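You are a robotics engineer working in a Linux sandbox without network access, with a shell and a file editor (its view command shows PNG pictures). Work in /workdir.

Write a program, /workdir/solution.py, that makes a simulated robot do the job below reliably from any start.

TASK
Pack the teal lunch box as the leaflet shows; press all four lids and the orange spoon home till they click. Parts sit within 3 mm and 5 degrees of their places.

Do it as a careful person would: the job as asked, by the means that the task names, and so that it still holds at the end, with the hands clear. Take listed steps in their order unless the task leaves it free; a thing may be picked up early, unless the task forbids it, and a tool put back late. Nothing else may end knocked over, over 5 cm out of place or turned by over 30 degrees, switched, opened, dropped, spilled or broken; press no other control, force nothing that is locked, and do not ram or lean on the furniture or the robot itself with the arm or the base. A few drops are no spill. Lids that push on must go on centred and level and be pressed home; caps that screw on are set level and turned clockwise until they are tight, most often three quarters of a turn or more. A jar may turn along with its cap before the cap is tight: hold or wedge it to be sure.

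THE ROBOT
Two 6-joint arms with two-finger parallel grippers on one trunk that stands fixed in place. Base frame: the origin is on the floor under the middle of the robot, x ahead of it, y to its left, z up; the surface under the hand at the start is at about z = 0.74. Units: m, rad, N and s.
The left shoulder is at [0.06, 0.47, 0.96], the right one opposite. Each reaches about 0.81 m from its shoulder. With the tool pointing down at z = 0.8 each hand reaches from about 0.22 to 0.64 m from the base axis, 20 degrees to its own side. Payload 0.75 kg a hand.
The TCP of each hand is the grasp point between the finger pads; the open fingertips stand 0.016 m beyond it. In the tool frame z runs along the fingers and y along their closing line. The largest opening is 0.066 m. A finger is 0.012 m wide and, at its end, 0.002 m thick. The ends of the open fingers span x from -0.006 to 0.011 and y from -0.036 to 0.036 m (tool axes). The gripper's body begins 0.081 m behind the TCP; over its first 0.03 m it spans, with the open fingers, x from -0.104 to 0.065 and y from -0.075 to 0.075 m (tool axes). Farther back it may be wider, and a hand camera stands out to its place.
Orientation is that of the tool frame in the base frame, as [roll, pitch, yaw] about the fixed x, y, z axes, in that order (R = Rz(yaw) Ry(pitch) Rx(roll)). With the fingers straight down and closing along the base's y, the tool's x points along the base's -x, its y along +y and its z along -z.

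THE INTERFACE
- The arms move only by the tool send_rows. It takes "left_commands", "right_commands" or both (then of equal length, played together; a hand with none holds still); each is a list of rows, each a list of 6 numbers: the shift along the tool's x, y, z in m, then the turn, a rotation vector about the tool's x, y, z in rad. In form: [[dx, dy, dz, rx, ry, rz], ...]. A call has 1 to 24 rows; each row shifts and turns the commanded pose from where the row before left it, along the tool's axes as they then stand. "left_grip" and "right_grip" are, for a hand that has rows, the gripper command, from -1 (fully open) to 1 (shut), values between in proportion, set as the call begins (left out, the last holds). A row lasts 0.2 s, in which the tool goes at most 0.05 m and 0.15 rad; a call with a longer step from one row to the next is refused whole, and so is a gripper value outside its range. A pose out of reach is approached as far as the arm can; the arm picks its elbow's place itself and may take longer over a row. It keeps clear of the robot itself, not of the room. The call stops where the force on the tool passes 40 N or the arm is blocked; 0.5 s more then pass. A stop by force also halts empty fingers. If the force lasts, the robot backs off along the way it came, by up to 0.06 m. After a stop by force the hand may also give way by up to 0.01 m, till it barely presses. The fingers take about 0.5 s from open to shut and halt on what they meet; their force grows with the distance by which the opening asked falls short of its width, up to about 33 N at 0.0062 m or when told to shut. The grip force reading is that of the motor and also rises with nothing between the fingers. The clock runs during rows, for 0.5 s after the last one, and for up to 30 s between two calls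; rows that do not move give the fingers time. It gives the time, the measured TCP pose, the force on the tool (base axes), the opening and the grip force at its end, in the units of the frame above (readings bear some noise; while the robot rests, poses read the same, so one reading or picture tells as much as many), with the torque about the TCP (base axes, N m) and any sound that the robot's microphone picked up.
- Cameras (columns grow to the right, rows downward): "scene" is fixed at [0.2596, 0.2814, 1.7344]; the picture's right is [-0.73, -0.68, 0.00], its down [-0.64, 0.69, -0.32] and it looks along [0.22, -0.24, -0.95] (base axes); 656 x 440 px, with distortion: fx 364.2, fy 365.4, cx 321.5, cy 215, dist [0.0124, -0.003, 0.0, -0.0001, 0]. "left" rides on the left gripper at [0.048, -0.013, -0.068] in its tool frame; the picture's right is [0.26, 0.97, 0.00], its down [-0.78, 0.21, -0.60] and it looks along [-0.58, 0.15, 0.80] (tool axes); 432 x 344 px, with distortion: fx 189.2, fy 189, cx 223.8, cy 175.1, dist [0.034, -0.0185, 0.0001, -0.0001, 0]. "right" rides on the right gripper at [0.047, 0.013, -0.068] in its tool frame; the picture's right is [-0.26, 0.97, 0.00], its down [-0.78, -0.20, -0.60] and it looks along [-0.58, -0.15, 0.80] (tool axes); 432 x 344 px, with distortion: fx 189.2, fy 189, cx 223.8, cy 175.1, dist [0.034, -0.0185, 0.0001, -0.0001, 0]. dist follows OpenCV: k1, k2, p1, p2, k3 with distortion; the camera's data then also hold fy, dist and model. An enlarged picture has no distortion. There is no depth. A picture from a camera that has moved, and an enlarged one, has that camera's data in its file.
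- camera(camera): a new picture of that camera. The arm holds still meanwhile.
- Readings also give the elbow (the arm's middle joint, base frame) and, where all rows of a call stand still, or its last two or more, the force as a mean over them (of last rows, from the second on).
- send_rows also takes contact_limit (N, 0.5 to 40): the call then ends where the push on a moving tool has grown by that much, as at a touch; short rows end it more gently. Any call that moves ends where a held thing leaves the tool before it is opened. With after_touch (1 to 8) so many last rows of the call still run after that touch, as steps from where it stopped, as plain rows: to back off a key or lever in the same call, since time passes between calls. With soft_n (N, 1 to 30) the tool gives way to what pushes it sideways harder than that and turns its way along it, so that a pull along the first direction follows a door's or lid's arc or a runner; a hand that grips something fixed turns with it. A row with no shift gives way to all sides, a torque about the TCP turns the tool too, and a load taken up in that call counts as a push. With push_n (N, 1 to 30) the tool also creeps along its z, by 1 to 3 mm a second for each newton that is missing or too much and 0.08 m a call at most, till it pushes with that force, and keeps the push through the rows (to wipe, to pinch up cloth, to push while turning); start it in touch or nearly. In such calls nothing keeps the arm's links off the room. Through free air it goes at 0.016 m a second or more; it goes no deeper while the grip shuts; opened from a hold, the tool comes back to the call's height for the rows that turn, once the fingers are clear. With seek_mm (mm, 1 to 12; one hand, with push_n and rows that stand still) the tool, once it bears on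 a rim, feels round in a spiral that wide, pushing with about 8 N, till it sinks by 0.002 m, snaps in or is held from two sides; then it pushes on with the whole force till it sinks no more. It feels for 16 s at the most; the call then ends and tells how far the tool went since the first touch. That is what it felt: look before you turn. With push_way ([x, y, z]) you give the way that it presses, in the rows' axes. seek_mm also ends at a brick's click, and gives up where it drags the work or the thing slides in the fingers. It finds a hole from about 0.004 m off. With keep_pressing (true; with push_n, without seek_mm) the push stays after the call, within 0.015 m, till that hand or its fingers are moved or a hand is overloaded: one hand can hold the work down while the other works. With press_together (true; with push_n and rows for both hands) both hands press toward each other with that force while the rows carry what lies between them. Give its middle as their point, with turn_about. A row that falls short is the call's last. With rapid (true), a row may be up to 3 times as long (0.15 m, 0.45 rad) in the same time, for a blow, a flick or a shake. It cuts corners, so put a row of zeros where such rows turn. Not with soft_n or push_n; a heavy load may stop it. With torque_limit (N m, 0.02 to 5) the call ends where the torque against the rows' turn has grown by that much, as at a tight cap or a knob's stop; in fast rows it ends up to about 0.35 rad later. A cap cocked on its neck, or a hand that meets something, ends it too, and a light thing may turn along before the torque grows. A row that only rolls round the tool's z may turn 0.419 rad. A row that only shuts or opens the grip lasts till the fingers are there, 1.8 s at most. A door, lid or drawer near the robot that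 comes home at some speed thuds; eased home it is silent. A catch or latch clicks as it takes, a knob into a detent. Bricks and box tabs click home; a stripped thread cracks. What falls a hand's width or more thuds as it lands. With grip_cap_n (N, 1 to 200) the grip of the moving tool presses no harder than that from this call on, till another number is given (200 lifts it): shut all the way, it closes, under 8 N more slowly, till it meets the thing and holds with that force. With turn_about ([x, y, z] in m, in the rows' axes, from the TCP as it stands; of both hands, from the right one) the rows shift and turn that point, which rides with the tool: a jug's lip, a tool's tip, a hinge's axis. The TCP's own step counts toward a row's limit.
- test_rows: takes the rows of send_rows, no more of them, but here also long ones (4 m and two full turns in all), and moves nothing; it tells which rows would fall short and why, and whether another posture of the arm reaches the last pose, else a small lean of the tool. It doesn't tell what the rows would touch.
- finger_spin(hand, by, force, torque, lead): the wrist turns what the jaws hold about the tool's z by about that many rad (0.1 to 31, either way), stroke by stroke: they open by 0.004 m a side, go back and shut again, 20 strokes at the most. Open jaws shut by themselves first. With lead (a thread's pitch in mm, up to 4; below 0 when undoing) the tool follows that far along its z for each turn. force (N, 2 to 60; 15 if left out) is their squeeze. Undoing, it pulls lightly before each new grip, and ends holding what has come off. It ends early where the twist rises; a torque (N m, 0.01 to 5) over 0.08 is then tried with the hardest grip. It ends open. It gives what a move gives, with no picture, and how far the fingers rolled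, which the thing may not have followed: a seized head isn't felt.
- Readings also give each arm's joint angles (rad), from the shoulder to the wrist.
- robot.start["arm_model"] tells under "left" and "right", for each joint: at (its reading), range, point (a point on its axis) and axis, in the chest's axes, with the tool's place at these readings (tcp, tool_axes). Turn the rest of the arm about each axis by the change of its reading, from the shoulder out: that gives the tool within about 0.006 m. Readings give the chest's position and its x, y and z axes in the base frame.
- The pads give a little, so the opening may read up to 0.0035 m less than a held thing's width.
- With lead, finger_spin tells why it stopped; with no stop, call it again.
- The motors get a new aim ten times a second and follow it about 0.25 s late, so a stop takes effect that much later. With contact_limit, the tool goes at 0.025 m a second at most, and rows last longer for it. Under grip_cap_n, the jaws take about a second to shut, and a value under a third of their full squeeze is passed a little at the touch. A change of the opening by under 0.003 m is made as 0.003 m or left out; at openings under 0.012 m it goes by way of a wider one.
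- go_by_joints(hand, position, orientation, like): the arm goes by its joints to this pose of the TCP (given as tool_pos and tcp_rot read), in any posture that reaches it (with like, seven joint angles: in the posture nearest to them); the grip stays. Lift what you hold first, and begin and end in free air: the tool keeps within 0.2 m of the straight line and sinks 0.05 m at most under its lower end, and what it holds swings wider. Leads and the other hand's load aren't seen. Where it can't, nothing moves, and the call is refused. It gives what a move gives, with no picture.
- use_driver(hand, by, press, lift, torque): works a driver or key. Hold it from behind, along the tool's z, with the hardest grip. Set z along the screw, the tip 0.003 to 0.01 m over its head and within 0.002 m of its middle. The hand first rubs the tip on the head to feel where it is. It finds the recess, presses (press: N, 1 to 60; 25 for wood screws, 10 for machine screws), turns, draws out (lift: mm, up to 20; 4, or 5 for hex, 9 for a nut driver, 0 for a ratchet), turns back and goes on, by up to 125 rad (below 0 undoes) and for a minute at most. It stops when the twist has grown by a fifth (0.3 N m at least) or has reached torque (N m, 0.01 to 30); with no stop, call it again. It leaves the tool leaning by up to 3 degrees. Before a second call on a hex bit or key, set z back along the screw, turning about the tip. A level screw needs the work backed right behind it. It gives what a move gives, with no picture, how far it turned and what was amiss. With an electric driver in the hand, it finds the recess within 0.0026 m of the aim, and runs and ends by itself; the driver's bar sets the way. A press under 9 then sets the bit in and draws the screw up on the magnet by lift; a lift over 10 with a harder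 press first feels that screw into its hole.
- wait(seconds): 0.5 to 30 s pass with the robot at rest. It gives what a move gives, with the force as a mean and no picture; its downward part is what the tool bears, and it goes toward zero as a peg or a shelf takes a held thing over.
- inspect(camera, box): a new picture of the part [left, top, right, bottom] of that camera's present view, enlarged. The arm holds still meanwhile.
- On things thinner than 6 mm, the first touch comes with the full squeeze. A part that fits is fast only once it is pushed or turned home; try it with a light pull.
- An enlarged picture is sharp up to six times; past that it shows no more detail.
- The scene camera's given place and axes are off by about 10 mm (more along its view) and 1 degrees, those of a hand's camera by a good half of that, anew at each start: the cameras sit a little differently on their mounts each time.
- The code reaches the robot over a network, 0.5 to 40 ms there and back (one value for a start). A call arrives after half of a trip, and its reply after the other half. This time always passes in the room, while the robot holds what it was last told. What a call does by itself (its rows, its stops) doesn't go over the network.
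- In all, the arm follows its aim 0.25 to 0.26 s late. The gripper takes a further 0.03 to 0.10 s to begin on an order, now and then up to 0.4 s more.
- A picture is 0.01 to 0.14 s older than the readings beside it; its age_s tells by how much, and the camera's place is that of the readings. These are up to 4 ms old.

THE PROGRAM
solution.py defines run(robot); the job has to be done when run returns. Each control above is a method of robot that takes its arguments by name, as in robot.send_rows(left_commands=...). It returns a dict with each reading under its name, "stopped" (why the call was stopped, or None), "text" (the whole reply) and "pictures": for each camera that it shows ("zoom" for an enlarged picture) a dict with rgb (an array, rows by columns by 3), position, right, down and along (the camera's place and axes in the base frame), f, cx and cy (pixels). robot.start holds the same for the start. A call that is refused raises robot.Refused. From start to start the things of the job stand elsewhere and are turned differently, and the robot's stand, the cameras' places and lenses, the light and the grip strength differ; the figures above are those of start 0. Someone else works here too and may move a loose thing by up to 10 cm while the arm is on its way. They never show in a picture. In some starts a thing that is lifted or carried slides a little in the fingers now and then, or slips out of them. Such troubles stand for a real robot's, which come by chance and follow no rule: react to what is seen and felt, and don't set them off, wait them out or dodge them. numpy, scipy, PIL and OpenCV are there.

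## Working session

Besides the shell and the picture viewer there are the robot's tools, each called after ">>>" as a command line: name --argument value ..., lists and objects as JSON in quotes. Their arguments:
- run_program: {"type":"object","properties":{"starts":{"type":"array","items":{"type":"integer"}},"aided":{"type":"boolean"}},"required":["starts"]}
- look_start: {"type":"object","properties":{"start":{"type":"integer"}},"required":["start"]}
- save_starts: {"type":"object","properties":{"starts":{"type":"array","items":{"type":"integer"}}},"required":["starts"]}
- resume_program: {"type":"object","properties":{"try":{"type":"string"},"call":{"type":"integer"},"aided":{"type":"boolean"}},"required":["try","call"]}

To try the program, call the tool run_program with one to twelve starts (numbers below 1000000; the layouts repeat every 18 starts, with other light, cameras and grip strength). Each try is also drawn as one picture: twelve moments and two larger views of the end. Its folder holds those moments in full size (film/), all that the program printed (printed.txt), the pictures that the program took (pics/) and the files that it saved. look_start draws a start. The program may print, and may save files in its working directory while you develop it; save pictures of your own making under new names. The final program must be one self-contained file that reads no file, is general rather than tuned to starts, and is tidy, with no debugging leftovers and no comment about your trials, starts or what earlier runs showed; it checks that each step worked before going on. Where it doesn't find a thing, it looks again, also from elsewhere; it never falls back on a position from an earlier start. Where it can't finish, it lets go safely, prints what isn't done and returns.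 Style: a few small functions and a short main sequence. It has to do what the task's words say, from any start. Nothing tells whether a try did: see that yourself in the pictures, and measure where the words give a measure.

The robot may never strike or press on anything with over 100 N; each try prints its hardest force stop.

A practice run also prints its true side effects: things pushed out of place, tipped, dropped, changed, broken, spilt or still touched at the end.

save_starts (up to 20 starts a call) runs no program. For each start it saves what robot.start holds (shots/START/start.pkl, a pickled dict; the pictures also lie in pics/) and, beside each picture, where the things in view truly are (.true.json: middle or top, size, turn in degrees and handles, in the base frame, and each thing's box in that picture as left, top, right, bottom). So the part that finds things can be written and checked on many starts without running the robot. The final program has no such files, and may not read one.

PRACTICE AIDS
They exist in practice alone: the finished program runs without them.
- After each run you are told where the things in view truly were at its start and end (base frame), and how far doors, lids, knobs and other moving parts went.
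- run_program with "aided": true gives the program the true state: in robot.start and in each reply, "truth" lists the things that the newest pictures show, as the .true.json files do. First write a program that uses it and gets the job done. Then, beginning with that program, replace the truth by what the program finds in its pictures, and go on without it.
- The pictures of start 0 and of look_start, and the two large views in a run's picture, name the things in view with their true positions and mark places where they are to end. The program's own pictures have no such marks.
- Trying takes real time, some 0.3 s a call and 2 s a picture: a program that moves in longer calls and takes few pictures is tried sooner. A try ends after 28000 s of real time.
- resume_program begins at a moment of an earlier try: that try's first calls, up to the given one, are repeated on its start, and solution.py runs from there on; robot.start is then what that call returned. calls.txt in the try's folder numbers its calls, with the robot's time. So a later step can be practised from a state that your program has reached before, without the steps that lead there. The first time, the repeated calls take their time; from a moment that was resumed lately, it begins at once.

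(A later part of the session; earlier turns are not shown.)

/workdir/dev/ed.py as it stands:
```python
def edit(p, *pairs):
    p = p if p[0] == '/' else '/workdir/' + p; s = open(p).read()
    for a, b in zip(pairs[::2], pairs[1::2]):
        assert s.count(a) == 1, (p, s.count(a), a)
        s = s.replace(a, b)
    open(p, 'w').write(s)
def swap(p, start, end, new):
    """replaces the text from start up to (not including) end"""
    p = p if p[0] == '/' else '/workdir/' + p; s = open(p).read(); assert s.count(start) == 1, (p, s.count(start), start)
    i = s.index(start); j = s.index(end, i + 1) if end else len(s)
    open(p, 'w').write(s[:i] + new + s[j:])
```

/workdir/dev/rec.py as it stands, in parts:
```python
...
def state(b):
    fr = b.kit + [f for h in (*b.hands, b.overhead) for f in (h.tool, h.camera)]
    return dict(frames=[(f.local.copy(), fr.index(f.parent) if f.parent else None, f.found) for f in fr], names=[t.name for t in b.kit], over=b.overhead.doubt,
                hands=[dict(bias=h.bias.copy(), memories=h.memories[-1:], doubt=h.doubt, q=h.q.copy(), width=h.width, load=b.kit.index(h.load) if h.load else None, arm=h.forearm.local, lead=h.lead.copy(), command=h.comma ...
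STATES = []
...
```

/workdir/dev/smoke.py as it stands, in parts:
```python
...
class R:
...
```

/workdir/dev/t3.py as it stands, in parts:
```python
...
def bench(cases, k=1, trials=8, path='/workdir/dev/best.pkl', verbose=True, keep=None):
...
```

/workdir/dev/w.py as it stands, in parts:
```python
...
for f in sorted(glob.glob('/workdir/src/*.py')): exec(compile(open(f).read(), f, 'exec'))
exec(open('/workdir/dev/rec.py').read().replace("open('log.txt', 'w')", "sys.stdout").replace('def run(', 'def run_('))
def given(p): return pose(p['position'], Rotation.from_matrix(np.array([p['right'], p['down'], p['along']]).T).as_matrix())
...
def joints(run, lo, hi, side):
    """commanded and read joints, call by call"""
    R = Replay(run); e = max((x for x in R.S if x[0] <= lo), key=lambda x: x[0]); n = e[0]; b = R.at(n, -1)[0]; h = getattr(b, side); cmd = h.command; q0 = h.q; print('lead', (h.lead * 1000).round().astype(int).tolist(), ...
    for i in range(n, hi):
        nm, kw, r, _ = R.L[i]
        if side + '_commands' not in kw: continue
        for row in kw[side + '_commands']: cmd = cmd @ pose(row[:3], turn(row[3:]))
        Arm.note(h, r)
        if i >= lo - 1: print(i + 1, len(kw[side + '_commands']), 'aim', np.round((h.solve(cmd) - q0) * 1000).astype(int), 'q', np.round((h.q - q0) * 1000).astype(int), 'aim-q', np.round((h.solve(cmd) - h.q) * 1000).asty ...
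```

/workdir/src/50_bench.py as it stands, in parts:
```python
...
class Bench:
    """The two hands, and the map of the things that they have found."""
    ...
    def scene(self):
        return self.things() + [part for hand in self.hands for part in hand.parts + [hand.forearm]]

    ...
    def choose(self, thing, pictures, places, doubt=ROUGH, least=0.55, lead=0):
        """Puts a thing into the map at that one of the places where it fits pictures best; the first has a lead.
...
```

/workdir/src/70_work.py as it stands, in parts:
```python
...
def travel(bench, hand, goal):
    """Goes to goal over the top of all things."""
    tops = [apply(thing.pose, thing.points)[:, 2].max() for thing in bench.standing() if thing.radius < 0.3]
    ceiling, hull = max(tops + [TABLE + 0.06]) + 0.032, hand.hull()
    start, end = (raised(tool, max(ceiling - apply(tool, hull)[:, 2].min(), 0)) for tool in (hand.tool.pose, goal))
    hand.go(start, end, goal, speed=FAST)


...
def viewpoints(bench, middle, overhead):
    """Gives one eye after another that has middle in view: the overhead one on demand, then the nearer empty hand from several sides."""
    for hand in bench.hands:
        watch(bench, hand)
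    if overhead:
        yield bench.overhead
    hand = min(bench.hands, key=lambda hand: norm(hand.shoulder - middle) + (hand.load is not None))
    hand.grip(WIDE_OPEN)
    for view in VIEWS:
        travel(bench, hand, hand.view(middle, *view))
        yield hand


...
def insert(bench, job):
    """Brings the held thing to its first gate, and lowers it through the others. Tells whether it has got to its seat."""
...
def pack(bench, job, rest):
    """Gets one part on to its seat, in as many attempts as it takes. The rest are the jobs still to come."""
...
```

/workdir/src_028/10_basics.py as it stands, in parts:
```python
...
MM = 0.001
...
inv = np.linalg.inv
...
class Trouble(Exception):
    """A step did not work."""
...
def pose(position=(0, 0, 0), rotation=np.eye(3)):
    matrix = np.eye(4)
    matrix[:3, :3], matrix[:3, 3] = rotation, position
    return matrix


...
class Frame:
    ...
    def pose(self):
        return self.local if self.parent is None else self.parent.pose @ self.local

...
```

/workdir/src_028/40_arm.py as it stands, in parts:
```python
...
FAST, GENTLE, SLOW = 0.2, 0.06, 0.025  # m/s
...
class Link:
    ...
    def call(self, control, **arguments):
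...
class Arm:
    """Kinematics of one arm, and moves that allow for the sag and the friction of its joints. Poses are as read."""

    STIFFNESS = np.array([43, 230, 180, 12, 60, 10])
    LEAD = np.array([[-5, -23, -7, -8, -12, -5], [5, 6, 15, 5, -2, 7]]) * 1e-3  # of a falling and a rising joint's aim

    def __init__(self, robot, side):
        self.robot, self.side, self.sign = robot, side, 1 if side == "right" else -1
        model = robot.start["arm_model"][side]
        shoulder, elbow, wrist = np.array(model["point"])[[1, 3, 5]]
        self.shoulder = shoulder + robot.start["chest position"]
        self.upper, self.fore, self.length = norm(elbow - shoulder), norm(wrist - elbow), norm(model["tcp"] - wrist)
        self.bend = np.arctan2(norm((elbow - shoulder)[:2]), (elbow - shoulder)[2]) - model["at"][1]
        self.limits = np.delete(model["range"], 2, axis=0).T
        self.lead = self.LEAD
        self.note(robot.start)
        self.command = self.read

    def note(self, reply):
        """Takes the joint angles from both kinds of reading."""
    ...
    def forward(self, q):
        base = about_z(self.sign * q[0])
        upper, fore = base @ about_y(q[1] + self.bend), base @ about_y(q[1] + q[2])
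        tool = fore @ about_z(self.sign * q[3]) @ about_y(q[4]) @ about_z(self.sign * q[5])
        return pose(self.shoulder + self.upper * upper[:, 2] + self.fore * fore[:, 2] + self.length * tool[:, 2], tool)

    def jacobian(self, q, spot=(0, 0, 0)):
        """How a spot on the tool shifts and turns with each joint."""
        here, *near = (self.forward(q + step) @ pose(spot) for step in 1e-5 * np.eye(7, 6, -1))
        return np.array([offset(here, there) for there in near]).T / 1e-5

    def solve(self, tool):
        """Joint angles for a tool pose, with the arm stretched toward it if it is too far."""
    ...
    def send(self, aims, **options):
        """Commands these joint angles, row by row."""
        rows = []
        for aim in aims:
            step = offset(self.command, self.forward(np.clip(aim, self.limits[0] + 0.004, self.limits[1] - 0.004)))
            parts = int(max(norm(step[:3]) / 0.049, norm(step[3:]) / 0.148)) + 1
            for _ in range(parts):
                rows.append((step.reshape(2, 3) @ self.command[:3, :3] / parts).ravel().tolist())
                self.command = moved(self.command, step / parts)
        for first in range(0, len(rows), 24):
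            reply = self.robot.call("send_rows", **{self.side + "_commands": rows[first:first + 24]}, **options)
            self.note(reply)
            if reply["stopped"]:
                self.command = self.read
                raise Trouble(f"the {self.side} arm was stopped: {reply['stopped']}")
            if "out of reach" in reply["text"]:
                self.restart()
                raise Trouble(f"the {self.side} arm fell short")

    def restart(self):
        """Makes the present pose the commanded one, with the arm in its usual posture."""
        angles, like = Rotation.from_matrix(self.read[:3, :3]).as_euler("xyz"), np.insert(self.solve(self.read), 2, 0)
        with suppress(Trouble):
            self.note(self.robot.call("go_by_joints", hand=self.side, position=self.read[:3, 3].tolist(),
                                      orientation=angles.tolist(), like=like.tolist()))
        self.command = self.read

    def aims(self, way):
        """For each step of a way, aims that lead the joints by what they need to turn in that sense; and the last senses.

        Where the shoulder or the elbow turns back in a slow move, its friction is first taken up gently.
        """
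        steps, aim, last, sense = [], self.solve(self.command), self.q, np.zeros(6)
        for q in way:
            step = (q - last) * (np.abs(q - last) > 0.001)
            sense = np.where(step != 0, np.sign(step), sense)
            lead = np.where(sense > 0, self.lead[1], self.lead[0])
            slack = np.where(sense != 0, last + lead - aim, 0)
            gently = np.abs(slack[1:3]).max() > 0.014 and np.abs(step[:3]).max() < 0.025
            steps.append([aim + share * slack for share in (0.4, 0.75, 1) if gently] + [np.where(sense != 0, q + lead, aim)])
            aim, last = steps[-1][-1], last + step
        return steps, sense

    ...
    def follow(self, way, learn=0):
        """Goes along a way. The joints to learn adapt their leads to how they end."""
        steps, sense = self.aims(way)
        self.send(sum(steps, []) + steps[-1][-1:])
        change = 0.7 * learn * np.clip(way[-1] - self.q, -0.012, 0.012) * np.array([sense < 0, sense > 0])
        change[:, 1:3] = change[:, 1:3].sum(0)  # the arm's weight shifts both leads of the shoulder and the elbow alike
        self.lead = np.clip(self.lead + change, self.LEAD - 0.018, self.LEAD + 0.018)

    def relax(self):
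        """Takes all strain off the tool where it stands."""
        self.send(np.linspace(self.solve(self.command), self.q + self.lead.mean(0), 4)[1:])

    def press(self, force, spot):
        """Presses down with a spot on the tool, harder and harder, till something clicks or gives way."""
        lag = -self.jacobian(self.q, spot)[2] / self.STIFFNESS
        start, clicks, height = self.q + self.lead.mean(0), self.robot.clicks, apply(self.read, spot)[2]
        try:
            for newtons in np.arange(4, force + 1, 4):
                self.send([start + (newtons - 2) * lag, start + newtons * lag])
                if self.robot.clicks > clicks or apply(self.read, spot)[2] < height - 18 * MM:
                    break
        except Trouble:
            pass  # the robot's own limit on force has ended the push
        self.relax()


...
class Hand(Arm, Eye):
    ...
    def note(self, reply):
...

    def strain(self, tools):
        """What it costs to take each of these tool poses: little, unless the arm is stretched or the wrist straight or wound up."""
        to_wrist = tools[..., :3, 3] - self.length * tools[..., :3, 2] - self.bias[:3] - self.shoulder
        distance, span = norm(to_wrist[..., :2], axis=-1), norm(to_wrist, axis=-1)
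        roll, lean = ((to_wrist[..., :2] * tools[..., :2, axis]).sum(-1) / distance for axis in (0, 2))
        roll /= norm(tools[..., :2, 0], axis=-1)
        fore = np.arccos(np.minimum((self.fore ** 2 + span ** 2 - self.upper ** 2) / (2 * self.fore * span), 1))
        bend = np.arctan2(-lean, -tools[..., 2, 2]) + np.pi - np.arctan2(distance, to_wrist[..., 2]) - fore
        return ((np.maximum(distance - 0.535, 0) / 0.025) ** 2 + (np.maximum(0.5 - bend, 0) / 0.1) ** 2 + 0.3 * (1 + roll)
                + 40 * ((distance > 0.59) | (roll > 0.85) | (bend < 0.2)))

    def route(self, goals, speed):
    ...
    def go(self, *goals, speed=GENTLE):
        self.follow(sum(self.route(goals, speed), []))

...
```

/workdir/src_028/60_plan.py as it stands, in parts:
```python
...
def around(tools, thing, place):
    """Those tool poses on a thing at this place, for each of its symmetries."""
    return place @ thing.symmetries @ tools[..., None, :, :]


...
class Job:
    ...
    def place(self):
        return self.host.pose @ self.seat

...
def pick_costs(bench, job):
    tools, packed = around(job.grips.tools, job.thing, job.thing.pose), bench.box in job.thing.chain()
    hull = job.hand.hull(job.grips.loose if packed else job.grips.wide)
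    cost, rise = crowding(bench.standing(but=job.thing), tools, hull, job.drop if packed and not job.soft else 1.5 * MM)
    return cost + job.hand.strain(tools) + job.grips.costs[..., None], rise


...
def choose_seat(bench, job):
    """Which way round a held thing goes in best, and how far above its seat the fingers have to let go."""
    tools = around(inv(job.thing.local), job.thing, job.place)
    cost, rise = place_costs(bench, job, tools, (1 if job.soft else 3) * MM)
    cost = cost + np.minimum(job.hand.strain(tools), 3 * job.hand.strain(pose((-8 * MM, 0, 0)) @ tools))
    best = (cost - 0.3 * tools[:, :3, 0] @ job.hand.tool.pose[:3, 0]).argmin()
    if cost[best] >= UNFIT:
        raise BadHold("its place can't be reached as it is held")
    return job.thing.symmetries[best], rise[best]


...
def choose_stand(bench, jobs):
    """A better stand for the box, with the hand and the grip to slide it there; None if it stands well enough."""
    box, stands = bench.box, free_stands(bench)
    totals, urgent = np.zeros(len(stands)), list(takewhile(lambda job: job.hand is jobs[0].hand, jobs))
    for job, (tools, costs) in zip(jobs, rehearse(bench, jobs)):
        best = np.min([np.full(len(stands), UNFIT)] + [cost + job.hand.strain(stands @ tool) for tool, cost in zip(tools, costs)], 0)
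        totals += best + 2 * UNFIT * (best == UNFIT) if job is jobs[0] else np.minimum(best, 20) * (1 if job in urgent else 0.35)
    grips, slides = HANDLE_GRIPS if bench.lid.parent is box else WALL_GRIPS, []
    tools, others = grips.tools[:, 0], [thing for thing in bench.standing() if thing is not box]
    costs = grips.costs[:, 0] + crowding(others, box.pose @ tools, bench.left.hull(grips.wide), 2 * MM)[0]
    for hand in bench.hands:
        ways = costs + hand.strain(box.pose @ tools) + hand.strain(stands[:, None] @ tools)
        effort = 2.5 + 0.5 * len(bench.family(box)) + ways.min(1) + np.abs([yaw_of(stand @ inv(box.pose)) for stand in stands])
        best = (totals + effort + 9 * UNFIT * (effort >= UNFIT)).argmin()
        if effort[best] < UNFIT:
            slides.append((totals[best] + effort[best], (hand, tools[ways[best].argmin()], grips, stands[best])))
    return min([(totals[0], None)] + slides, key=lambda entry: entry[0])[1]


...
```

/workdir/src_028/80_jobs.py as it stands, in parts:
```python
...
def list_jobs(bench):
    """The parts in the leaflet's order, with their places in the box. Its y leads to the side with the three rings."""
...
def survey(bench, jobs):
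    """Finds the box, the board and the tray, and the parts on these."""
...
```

```bash
cd /workdir && ./p <<'EOF'
from ed import *
edit('src/40_arm.py', '''    LEAD = np.array([[-5, -23, -7, -8, -12, -5], [5, 6, 15, 5, -2, 7]]) * 1e-3  # of a falling and a rising joint's aim
''', '''    SAG = np.array([0, 46, 19, 100, 90, 0]) * 1e-3  # how far the weight turns each joint, for each metre of its lever
    FRICTION = np.array([4.7, 0, 9.5, 5, 4.5, 5]) * 1e-3  # how far each joint trails its aim; the shoulder by a share of its sag
''', '''        self.lead = self.LEAD
''', '''        self.trim = np.zeros((2, 6))
''', '''            if reply["stopped"]:
                self.command = self.read
                raise Trouble(f"the {self.side} arm was stopped: {reply['stopped']}")
            if "out of reach" in reply["text"]:
                self.restart()
                raise Trouble(f"the {self.side} arm fell short")
''', '''            if reply["stopped"] or "out of reach" in reply["text"]:
                self.restart()
                raise Trouble(f"the {self.side} arm fell short: {reply['stopped'] or 'out of reach'}")
''', '''            lead = np.where(sense > 0, self.lead[1], self.lead[0])
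''', '''            lead = np.choose(sense > 0, self.leads(q))
''', '''        self.lead = np.clip(self.lead + change, self.LEAD - 0.018, self.LEAD + 0.018)
''', '''        self.trim = np.clip(self.trim + change, -0.012, 0.012)
''', '''self.q + self.lead.mean(0), 4)[1:])''', '''self.q + self.leads(self.q).mean(0), 4)[1:])''',
'''start, clicks, height = self.q + self.lead.mean(0), self''', '''start, clicks, height = self.q + self.leads(self.q).mean(0), self''')
swap('src/40_arm.py', '    def restart(self):', '    def aims(self', '''    def restart(self):
        """Commands a known pose that keeps the tool where it is, with the arm in its usual posture. Rows go on from there."""
        q, self.command = self.solve(self.read), self.read
        aim = self.forward(np.clip(q + self.leads(q).mean(0), self.limits[0] + 0.01, self.limits[1] - 0.01))
        with suppress(Trouble):
            self.note(self.robot.call("go_by_joints", hand=self.side, position=aim[:3, 3].tolist(), like=np.insert(q, 2, 0).tolist(),
                                      orientation=Rotation.from_matrix(aim[:3, :3]).as_euler("xyz").tolist()))
            self.command = aim

    def leads(self, q):
        """By how much its aim has to lead each joint against weight and friction: as it falls, and as it rises."""
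        sag = self.SAG * self.jacobian(q, (-0.01, 0, -0.1))[2]
        return sag + np.outer((-1, 1), self.FRICTION + (0, 0.6 * abs(sag[1]), 0, 0, 0, 0)) + self.trim

''')
edit('src/70_work.py', '''    hand.go(start, end, goal, speed=FAST)
''', '''    hand.trim[:] = 0
    hand.go(start, end, goal, speed=FAST)
''')
edit('src/80_jobs.py', '''    for hand in bench.hands:
        stops =''', '''    for hand in bench.hands:
        hand.restart()
    for hand in bench.hands:
        stops =''')
edit('dev/rec.py', 'lead=h.lead.copy()', 'trim=h.trim.copy()')
edit('dev/w.py', "print('lead', (h.lead * 1000)", "print('trim', (h.trim * 1000)")
EOF
./lg 028_start40 140 260 | cut -c1-200; cat dev/t6.py
```

```text
141 lower True [2.8 -3 -1.4 -0.8 -0.2 0]
142 wriggle [-0.7 6 8.5 0.2 -1.1 0.8]
143 lower False [-1.1 5.4 39.4 0 -1 0.7]
145 look l [-0.3 -0.1 0.1 0 0 0] r [0.1 0 0 -0.1 0 -0.2] tealunbox:.77/172 shodiv:.83/86 shodiv:.14/24
145  in box [0.8 -28 44.9 6.2 -6.2 89.9] tilt [0, 9] map-true [0.1 0.2 1.8]
145 TROUBLE short divider: the short divider did not go down on to its seat
147 deliver short divider
147 choose_seat -> (0, np.float64(0)) cpu 0
150 look l [0.2 0 -0.1 0 0 0.1] r [-0.2 1.2 0.4 0.6 0.3 0.4] tealunbox:.73/179 shodiv:.84/98 shodiv:.10/25
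150  in box [6.9 -31.3 81.4 0.8 -1 90.7] tilt [0, 1] map-true [-0.9 -0.3 1.5]
150 TROUBLE short divider: its place can't be reached as it is held
152 put_back short divider
152 deliver short divider
152 choose_seat -> (0, np.float64(0)) cpu 0
155 look l [0.1 0 -0.1 0 0 0] r [-3.5 3.3 -6 0.4 1.4 0.3] tealunbox:.68/99 shodiv:.69/70 shodiv:.58/58
155  in box [350.4 168.4 65 2.5 2.8 173.6] tilt [0, 2] map-true [6 -1.5 0.1]
155 choose_seat -> (0, np.float64(0)) cpu 0
166 look l [0.2 -0.6 0.9 0.2 0 0.1] r [-0.4 1.2 -0.6 -0.1 0.1 -0.3] tealunbox:.68/87 shodiv:.84/70 shodiv:.56/51
166  in box [353.4 170.3 25.8 0.6 -1.4 173.4] tilt [0, 1] map-true [5.2 -2.3 -1.1]
174 look l [0 0 0.5 0.1 0 0] r [0 0.1 0.1 0 0 0] tealunbox:.69/87 shodiv:.82/73 shodiv:.54/52
174  in box [352.9 168.1 27.5 0.8 -1.6 172.9] tilt [0, 1] map-true [5 -2.6 -1.4]
176 lower False [4.6 3 13.8 0.8 -0.4 -0.6]
178 look l [-0.1 0.1 0.2 0 0 0] r [0.1 -0.3 -0.1 0.1 0 0.1] tealunbox:.68/87 shodiv:.83/72 shodiv:.57/49
178  in box [350.2 172.1 15.9 1 -0.1 172.7] tilt [0, 0] map-true [5.8 -2.7 -2]
178 TROUBLE short divider: the short divider did not go down on to its seat
184 put_back short divider
184 deliver short divider
184 choose_seat -> (0, np.float64(0)) cpu 0
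188 look l [0.1 -0.1 0.1 0 0.1 0] r [-0.1 0.4 0.6 -0.1 0 0.1] tealunbox:.70/100 shodiv:.67/68 shodiv:.51/67
188  in box [353.7 168.3 72.5 0.5 0.6 173.3] tilt [0, 1] map-true [4.8 -1.6 -0.4]
188 choose_seat -> (0, np.float64(0)) cpu 0
194 look l [0 0.1 0.1 0 0 0] r [0.1 -0.4 -0.8 -0.1 -0.1 -0.2] tealunbox:.68/88 shodiv:.84/72 shodiv:.59/52
194  in box [352.3 169.2 25.4 1.2 -2.1 173] tilt [0, 2] map-true [4.5 -1.6 -1.6]
202 look l [0 0 0.1 0 0 0] r [0 0 0.1 0 0 0] tealunbox:.68/87 shodiv:.84/72 shodiv:.61/52
202  in box [352.5 167.4 27.5 1.1 -1.5 173] tilt [0, 1] map-true [4.8 -2.2 -1.4]
205 lower True [-0.8 2.7 0.4 0.2 0.5 0.3]
207 look l [0.1 -0.2 0 0 0 0] r [-0.4 0.9 0.2 -0.1 0 -0.2] tealunbox:.67/89 shodiv:.75/56 shodiv:.60/46
207  in box [347.9 165.9 3.4 -1 1.6 173.2] tilt [0, 0] map-true [2.8 -2.3 -1.5]
207 TROUBLE short divider: the short divider did not go down on to its seat
213 deliver short divider
213 TROUBLE short divider: its place can't be reached as it is held
215 put_back short divider
215 deliver short divider
215 choose_seat -> (0, np.float64(0)) cpu 0
219 look l [0 0 0 0 0 0] r [0 0 0 0 0 0]
219  in box [356.2 166.6 75.2 0.1 0.8 173.2] tilt [4, 8] map-true [-50.9 260.4 71.3]
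219 TROUBLE short divider: the tray is not where it was
226 take_stock
227 look s [0 0 0 0 0 0]
227 find_again teal lunch box
228 look s [0 0 0 0 0 0]
228 look s [-0.2 -0.1 -0.2 0 0 0] tealunbox:.81/110
228 seek -> True cpu 2.1
229 look s [-6.1 -0.8 -13.3 0 -0.9 1] tealunbox:.88/223
230 look s [0 0 0 0 0 0]
230 find_again board
232 look l [0.5 0.5 -5.5 -0.1 -0.9 0.3] tealunbox:.87/124
233 look s [-0.1 -0.1 1 0 0 0] tealunbox:.80/110
236 look l [-1.1 -4.8 3.2 0.4 0.1 0.5] tealunbox:.73/81
238 look l [-1.9 -1.8 -3.7 0.1 -0.1 0.7] tealunbox:.81/73
240 look l [0.7 1.1 5.9 0.9 -1.6 0.2] tealunbox:.85/69
242 look l [-2.2 0.2 -1.9 0.1 -0.8 -0.5] tealunbox:.76/84
242 seek -> False cpu 9.5
244 look l [0.1 0.2 -0.1 0.1 -0.1 0] tealunbox:.88/128
245 look s [0.1 0 -0.1 0 0 0] tealunbox:.82/84
248 look l [-0.7 0.1 2.9 0 0.1 0.2] tealunbox:.79/62
250 look l [-1.6 -1.4 -0.6 0.2 -0.3 0.1] tealunbox:.91/103
252 look l [0.2 -0.1 0.9 0.1 0 0] tealunbox:.86/62
254 look l [-0.1 0.7 0.6 -0.1 0 0] tealunbox:.82/70
254 seek -> False cpu 9.2
254 TROUBLE short divider: the board is not to be found
258 take_stock
260 look l [0 0.2 -0.3 -0.1 0.1 0] tealunbox:.86/129
from w import *
for s in map(int, sys.argv[1:] or range(18)):
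    b,jobs=true_bench(s)
    for j in jobs: j.thing.attach(b.trays[j.hand is b.right])
    if norm(jobs[1].thing.pose[:3,3]-b.right.shoulder)>norm(jobs[2].thing.pose[:3,3]-b.right.shoulder): jobs[1].thing.local,jobs[2].thing.local=jobs[2].thing.local,jobs[1].thing.local
    out=[f'{s}:']
    for k,j in enumerate(jobs):
        try: loc=j.thing.local; choose_grip(b,j); j.thing.local=loc; need=False
        except Trouble: need=True
        r=choose_stand(b,jobs[k:]) if True else None
        if r: b.box.local=r[3]; out.append(f'BOX {(b.box.pose[:2,3]/MM).round()} {yaw_of(b.box.pose)/DEG:.0f}')
        try:
            g,h=choose_grip(b,j); par,loc=j.thing.parent,j.thing.local
            j.thing.parent,j.thing.local=j.hand.tool,inv(h); w,rise=choose_seat(b,j)
            e=Rotation.from_matrix(g[:3,:3]@about_y(np.pi)).as_euler("yxz")/DEG; t=j.place@w@h
            d=norm((t[:3,3]-j.hand.length*t[:3,2]-j.hand.shoulder)[:2])/MM
            if k not in (4,6,7,8): out.append(f'{short(j.thing.name)[:4]} l{-e[0]:.0f} r{e[1]:.0f} ^{rise/MM:.0f} d{d:.0f}'.replace('-0 ','0 ').replace(' r0','').replace(' ^0',''))
        except Trouble as t: out.append(f'{short(j.thing.name)} FAIL')
        j.thing.parent,j.thing.local=j.host,j.seat
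    print(*out,sep=' | ')
```

```bash
cd /workdir/dev && (OMP_NUM_THREADS=1 python3 t6.py 0 1 2 3 4 5 6 7 8 > /tmp/a.txt & OMP_NUM_THREADS=1 python3 t6.py 9 10 11 12 13 14 15 16 17 > /tmp/b.txt; wait); cat /tmp/a.txt /tmp/b.txt
```

```text
0: | lond l24 d531 | shod l24 d547 | shod l24 d521 | greg l24 ^3 d553 | yelquepot FAIL | yelpotlid FAIL | foib l12 ^36 d524 | foib l12 ^25 d555 | bluicepac FAIL | man FAIL | lunb l24 d563 | oras l24 d526
1: | BOX [348.  -1.] -86 | lond l12 d541 | shod l0 d529 | shod l12 d478 | greg l24 d493 | yelq l24 ^4 d565 | foib l0 ^36 d484 | foib l0 ^28 d504 | blui l12 ^6 d543 | man l24 ^9 d542 | lunb l12 d517 | oras l0 d525
2: | BOX [329.  18.] -90 | lond l12 d545 | shod l0 d539 | shod l24 d475 | greg l12 d479 | yelq l24 d552 | foib l0 ^36 d456 | foib l0 ^25 d478 | blui l0 ^6 d531 | man l12 ^6 d547 | lunb l12 d522 | oras l0 d537
3: | BOX [376. 104.] -87 | lond l24 d542 | shod l43 r-5 ^4 d576 | shod l51 r-10 ^11 d535 | greg l12 d441 | yelq l12 d529 | foib l0 ^36 d411 | foib l12 ^9 d405 | blui l0 ^6 d484 | man l12 ^4 d508 | lunb l35 r5 d556 | oras l24 d556
4: | BOX [333. 124.] -88 | lond l24 d532 | shod l43 ^4 d590 | shod l43 ^4 d558 | greg l24 d380 | yelq l12 d487 | foib l0 ^36 d369 | foib l0 ^7 d395 | blui l0 ^6 d443 | man l12 ^4 d467 | lunb l24 r5 d567 | oras l24 d555
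5: | BOX [378.  26.] -91 | lond l24 d543 | shod l12 r-5 d548 | shod l24 r-5 d502 | greg l24 d486 | yelq l24 ^4 d553 | foib l0 ^36 d474 | foib l0 ^25 d501 | blui l12 ^6 d525 | man l12 ^6 d563 | lunb l24 d519 | oras l12 d527
6: | BOX [355.  -5.] -84 | lond l12 d542 | shod l0 d529 | shod l12 d476 | greg l24 d500 | yelq l24 ^4 d573 | foib l0 ^36 d492 | foib l0 ^28 d510 | blui l12 ^6 d552 | man l24 ^9 d549 | lunb l12 d519 | oras l0 d523
7: | BOX [374.  33.] 7 | lond l24 d544 | shod l12 d542 | shod l24 d536 | greg l12 d435 | yelq l12 d501 | foib l12 ^36 d551 | foib l0 ^28 d526 | blui l12 ^6 d542 | man l12 ^4 d568 | lunb l24 d544 | oras l12 d529
8: | BOX [399.  78.] -83 | lond l24 d545 | shod l35 d556 | shod l35 r-5 d528 | greg l24 d458 | yelq l24 d541 | foib l0 ^36 d447 | foib l0 ^28 d471 | blui l0 ^6 d522 | man l12 ^6 d537 | lunb l24 d570 | oras l24 d546
9: | BOX [327.  19.] -92 | lond l12 d544 | shod l0 d539 | shod l12 d493 | greg l24 d464 | yelq l24 d548 | foib l0 ^36 d453 | foib l0 ^28 d477 | blui l0 ^6 d528 | man l12 ^6 d543 | lunb l12 d521 | oras l0 d539
10: | BOX [374.   3.] -171 | lond l12 d544 | shod l24 d527 | shod l12 d536 | greg l24 d553 | yelq l12 d545 | foib l0 ^36 d543 | foib l24 ^28 d540 | blui l0 ^6 d528 | man l0 ^8 d508 | lunb l12 d541 | oras l24 d555
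11: | BOX [355.   7.] 3 | lond l12 d539 | shod l0 d541 | shod l12 d527 | greg l12 d446 | yelq l12 d513 | foib l24 ^36 d549 | foib l0 ^28 d536 | blui l12 ^6 d553 | man l24 ^9 d555 | lunb l12 d538 | oras l0 d524
12: | BOX [331.  21.] -90 | lond l12 d549 | shod l0 d542 | shod l24 d479 | greg l24 d464 | yelq l24 d550 | foib l0 ^36 d455 | foib l0 ^25 d477 | blui l0 ^6 d530 | man l12 ^6 d545 | lunb l12 d525 | oras l0 d541
13: | BOX [390.  55.] -87 | lond l12 d545 | shod l24 r-5 d549 | shod l35 r-5 ^3 d505 | greg l24 d470 | yelq l24 d530 | foib l0 ^36 d459 | foib l12 ^9 d449 | blui l0 ^6 d533 | man l12 ^6 d548 | lunb l24 d553 | oras l24 d522
14: | BOX [354.   5.] -172 | lond l12 d535 | shod l12 d548 | shod l12 r-5 d528 | greg l24 d540 | yelq l12 d533 | foib l0 ^36 d529 | foib l12 ^25 d545 | blui l0 ^6 d515 | man l0 ^8 d495 | lunb l12 d533 | oras l24 d551
15: | BOX [360.   2.] -107 | lond l12 d542 | shod l0 d546 | shod l12 d504 | greg l12 d524 | yelq l24 d563 | foib l0 ^36 d483 | foib l0 ^28 d517 | blui l12 ^6 d518 | man l12 ^11 d545 | lunb l12 d520 | oras l12 d506
16: | BOX [367. 145.] -78 | lond l43 ^3 d550 | shod l43 ^6 d582 | shod l43 r-5 ^7 d553 | greg l12 d401 | yelq l12 d501 | foib l0 ^36 d377 | foib l0 ^28 d399 | blui l0 ^6 d452 | man l0 ^8 d502 | lunb l35 r5 d588 | oras l35 d555
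17: | BOX [360.   9.] 2 | lond l12 d544 | shod l0 d545 | shod l24 d499 | greg l12 d447 | yelq l12 d517 | foib l24 ^36 d545 | foib l0 ^28 d536 | blui l24 ^6 d519 | man l24 ^9 d556 | lunb l12 d543 | oras l0 d528
```

```bash
cd /workdir && ./p <<'EOF'
from ed import *
edit('src/40_arm.py', '''        return ((np.maximum(distance - 0.535, 0) / 0.025) ** 2 + (np.maximum(0.5 - bend, 0) / 0.1) ** 2 + 0.3 * (1 + roll)
                + 40 * ((distance > 0.59) | (roll > 0.85) | (bend < 0.2)))
''', '''        excesses = (distance - 0.535) / 0.025, (distance - 0.566) / 0.006, (0.5 - bend) / 0.1
        return (np.maximum(excesses, 0) ** 2).sum(0) + 0.3 * (1 + roll) + 40 * ((distance > 0.59) | (roll > 0.85) | (bend < 0.2))
''')
EOF
cd dev; (OMP_NUM_THREADS=1 python3 t6.py 1 3 4 6 7 > /tmp/a.txt & OMP_NUM_THREADS=1 python3 t6.py 8 13 15 16 > /tmp/b.txt; wait); cat /tmp/a.txt /tmp/b.txt
```

```text
1: | BOX [348.  -1.] -86 | lond l12 d541 | shod l0 d529 | shod l12 d478 | greg l24 d493 | yelq l24 ^4 d565 | foib l0 ^36 d484 | foib l0 ^28 d504 | blui l12 ^6 d543 | man l24 ^9 d542 | lunb l12 d517 | oras l0 d525
3: | BOX [388. 112.] -81 | lond l35 d545 | shod l43 r-5 ^5 d563 | shod l43 r-16 ^6 d534 | greg l12 d440 | yelq l12 d532 | foib l0 ^36 d414 | foib l12 ^9 d403 | blui l0 ^6 d489 | man l12 ^4 d513 | lunb l35 r5 d568 | oras l35 d543
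4: | BOX [333. 124.] -88 | lond l24 d532 | BOX [345. 124.] -82 | shod l43 ^6 d569 | shod l43 ^4 d544 | greg l24 d388 | yelq l12 d496 | foib l0 ^36 d378 | foib l0 ^7 d401 | blui l0 ^6 d453 | man l12 ^4 d477 | lunb l35 r5 d562 | oras l24 d552
6: | BOX [355.  -5.] -84 | lond l12 d542 | shod l0 d529 | shod l12 d476 | greg l24 d500 | yelq l24 ^4 d573 | foib l0 ^36 d492 | foib l0 ^28 d510 | blui l12 ^6 d552 | man l24 ^9 d549 | lunb l12 d519 | oras l0 d523
7: | BOX [374.  33.] 7 | lond l24 d544 | shod l12 d542 | shod l24 d536 | greg l12 d435 | yelq l12 d501 | foib l12 ^36 d551 | foib l0 ^28 d526 | blui l12 ^6 d542 | man l12 ^4 d568 | lunb l24 d544 | oras l12 d529
8: | BOX [399.  78.] -83 | lond l24 d545 | shod l35 d556 | shod l35 r-5 ^3 d520 | greg l24 d458 | yelq l24 d541 | foib l0 ^36 d447 | foib l0 ^28 d471 | blui l0 ^6 d522 | man l12 ^6 d537 | lunb l24 d570 | oras l24 d546
13: | BOX [390.  55.] -87 | lond l12 d545 | shod l24 r-5 d549 | shod l43 r-10 ^6 d497 | greg l24 d470 | yelq l24 d530 | foib l0 ^36 d459 | foib l12 ^9 d449 | blui l0 ^6 d533 | man l12 ^6 d548 | lunb l24 d553 | oras l24 d522
15: | BOX [360.   2.] -107 | lond l12 d542 | shod l0 d546 | shod l12 d504 | greg l12 d524 | yelq l24 d563 | foib l0 ^36 d483 | foib l0 ^28 d517 | blui l12 ^6 d518 | man l12 ^11 d545 | lunb l12 d520 | oras l12 d506
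16: | BOX [367. 145.] -78 | lond l43 ^3 d550 | shod l43 ^6 d582 | shod l43 r-5 ^7 d553 | greg l12 d401 | yelq l12 d501 | foib l0 ^36 d377 | foib l0 ^28 d399 | blui l0 ^6 d452 | man l0 ^8 d502 | BOX [355. 129.] -90 | lunb l35 r5 d562 | oras l35 d537
```

```bash
cd /workdir && ./p <<'EOF'
import cv2, glob, numpy as np
ims=[cv2.imread(glob.glob(f'/workdir/shots/{s}/pics/*scene.png')[0]) for s in (3,4,16,13)]
ims=[cv2.resize(i,None,fx=1.3,fy=1.3) for i in ims]
cv2.imwrite('/workdir/pics/a.png',np.vstack([np.hstack(ims[:2]),np.hstack(ims[2:])]))
EOF
```

```text
(no output)
```

View /workdir/pics/a.png

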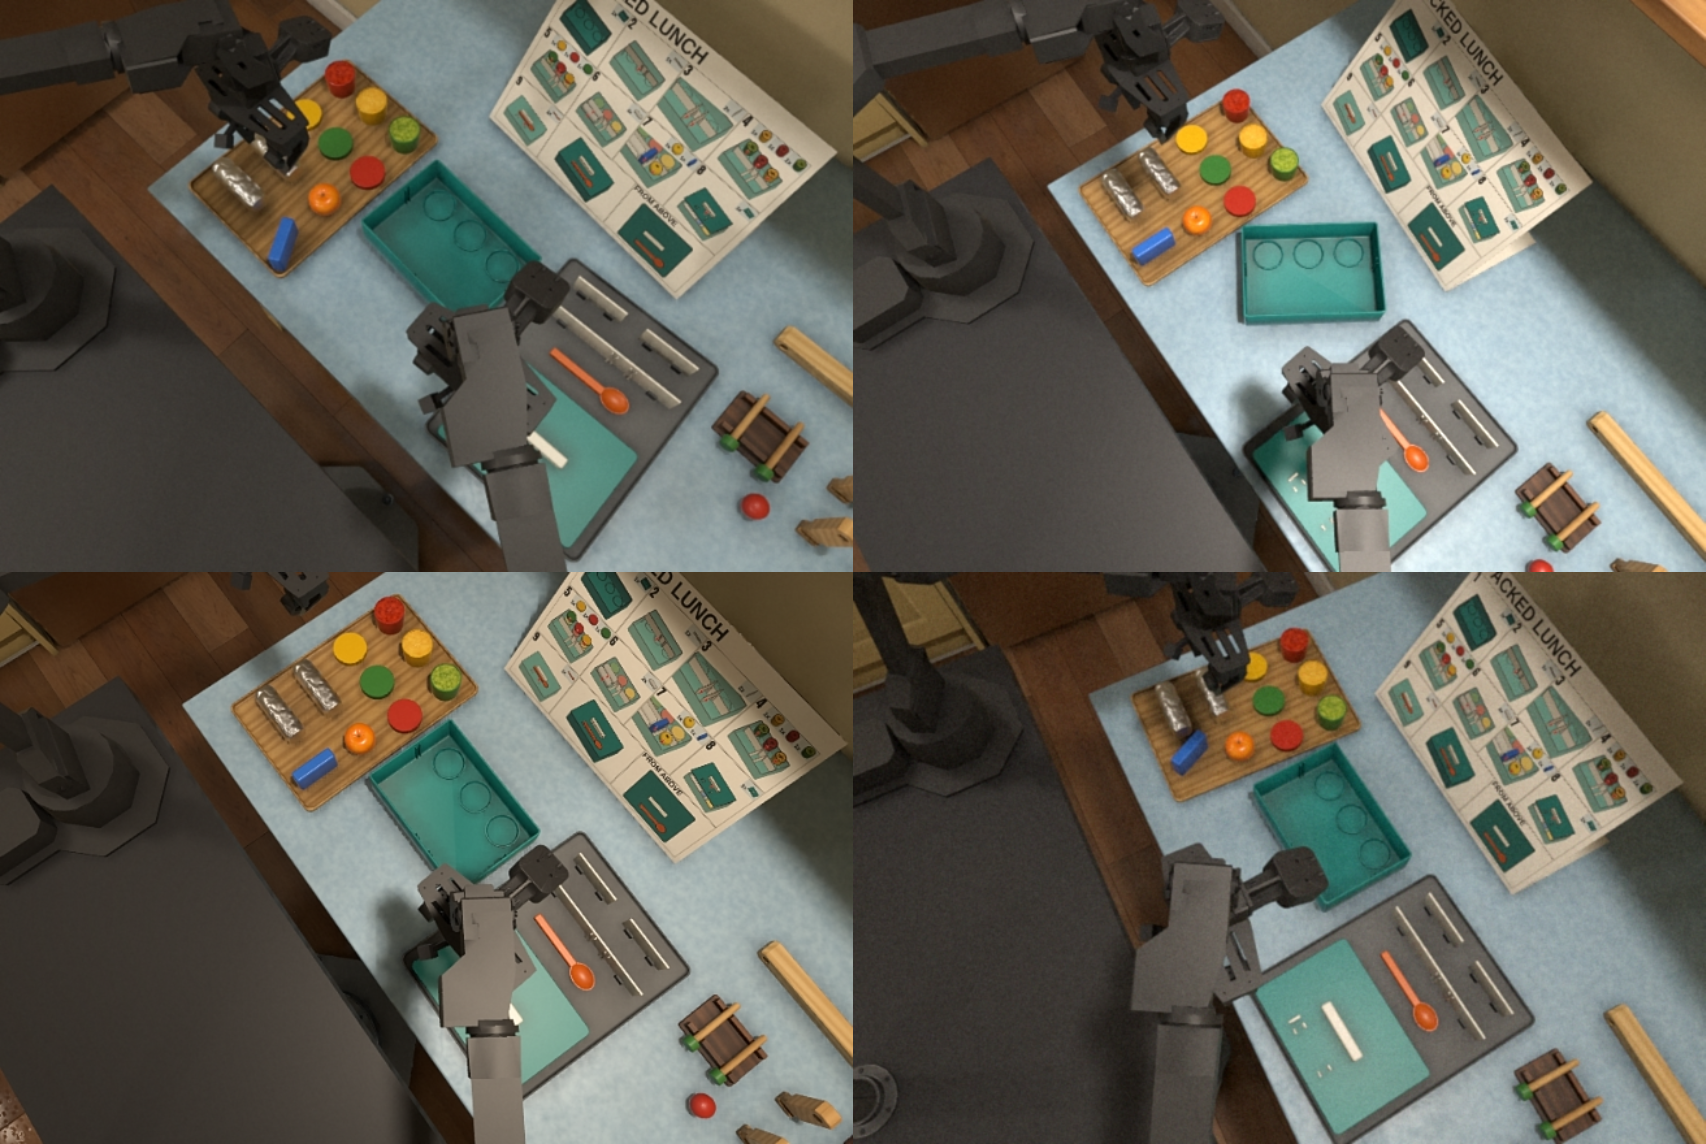

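```bash
cd /workdir && ./p <<'EOF'
from ed import *
edit('src/40_arm.py', '''    def strain(self, tools):
        """What it costs to take each of these tool poses: little, unless the arm is stretched or the wrist straight or wound up."""
''', '''    def strain(self, tools, fine=True):
        """What it costs to take each of these tool poses: little, unless the arm is stretched or the wrist straight or wound up.

        For fine work, a stretched arm counts for more.
        """
''', '''(distance - 0.566) / 0.006, (0.5''', '''(distance - 0.566) / 0.006 * fine, (0.5''')
edit('src/60_plan.py', 'cost + job.hand.strain(tools) + job.grips.costs', 'cost + job.hand.strain(tools, fine=False) + job.grips.costs',
 'ways = costs + hand.strain(box.pose @ tools) + hand.strain(stands[:, None] @ tools)', 'ways = costs + sum(hand.strain(place @ tools, fine=False) for place in (box.pose, stands[:, None]))',
 'cost = cost + np.minimum(job.hand.strain(tools), 3 * job.hand.strain(pose((-8 * MM, 0, 0)) @ tools))', 'cost = cost + job.hand.strain(pose(8 * MM * inward) @ tools, fine=False)',
 '''    tools = around(inv(job.thing.local), job.thing, job.place)
''', '''    tools, inward = around(inv(job.thing.local), job.thing, job.place), job.hand.shoulder - job.place[:3, 3]
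''', 'pose(8 * MM * inward)', 'pose(0.012 * inward)')
EOF
cat > dev/e22.py <<'EOF'

def main(R):
    b = Bench(R); jobs = list_jobs(b); survey(b, jobs)
    for n, job in enumerate(jobs[:3]):
        R.tag = job.thing.name; pack(b, job, jobs[n + 1:])
EOF
./mk dev/e22.py; sed -n 1,30p dev/smoke.py; cd dev;  OMP_NUM_THREADS=1 python3 t6.py 3 4 13 16
```

```text
# replays recorded replies (by kind of call) to solution.py, to catch crashes early
import pickle, os, sys, runpy
run = sys.argv[1]; L = pickle.load(open(f'/workdir/runs/{run}/log.pkl', 'rb')); N = int(sys.argv[2]) if len(sys.argv) > 2 else 30
d = '/tmp/smoke_start' + run.split('start')[-1]; os.makedirs(d, exist_ok=True); os.chdir(d)
class Done(Exception): pass
class R:
    start = L[0][2]; Refused = ValueError; i = 0
    def __getattr__(s, name):
        def f(**kw):
            side = kw.get('camera') or ('left' if 'left_commands' in kw else 'right')
            for k in range(s.i + 1, min(N, len(L))):
                if L[k][0] == name and (L[k][1].get('camera') == side or side + '_commands' in L[k][1]): s.i = k; return L[k][2]
            raise Done
        return f
try: runpy.run_path('/workdir/solution.py')['run'](R())
except Done: print('done')
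if os.path.exists('log.txt'): print(''.join(l[:160].rstrip() + '\n' for l in open('log.txt').readlines()[-5:]))
3: | BOX [388. 112.] -81 | lond l35 d545 | shod l43 r-5 ^5 d563 | shod l51 r-10 ^11 d526 | greg l12 d440 | yelq l12 d532 | foib l0 ^36 d414 | foib l12 ^9 d403 | blui l0 ^6 d489 | man l12 ^4 d513 | lunb l35 r5 d568 | oras l35 d543
4: | BOX [333. 124.] -88 | lond l24 d532 | BOX [345. 124.] -82 | shod l43 ^6 d569 | shod l43 ^4 d544 | greg l24 d388 | yelq l12 d496 | foib l0 ^36 d378 | foib l0 ^7 d401 | blui l0 ^6 d453 | man l12 ^4 d477 | lunb l35 r5 d562 | oras l24 d552
13: | BOX [390.  55.] -87 | lond l12 d545 | shod l24 r-5 d549 | shod l35 r-5 ^3 d505 | greg l24 d470 | yelq l24 d538 | foib l0 ^36 d459 | foib l12 ^9 d449 | blui l0 ^6 d533 | man l12 ^6 d548 | lunb l24 d553 | oras l24 d522
16: | BOX [367. 145.] -78 | lond l43 ^3 d550 | shod l43 ^6 d582 | shod l43 r-5 ^7 d553 | greg l12 d401 | yelq l12 d501 | foib l0 ^36 d377 | foib l0 ^28 d399 | blui l0 ^6 d452 | man l0 ^8 d502 | BOX [355. 129.] -90 | lunb l35 r5 d562 | oras l35 d537
```

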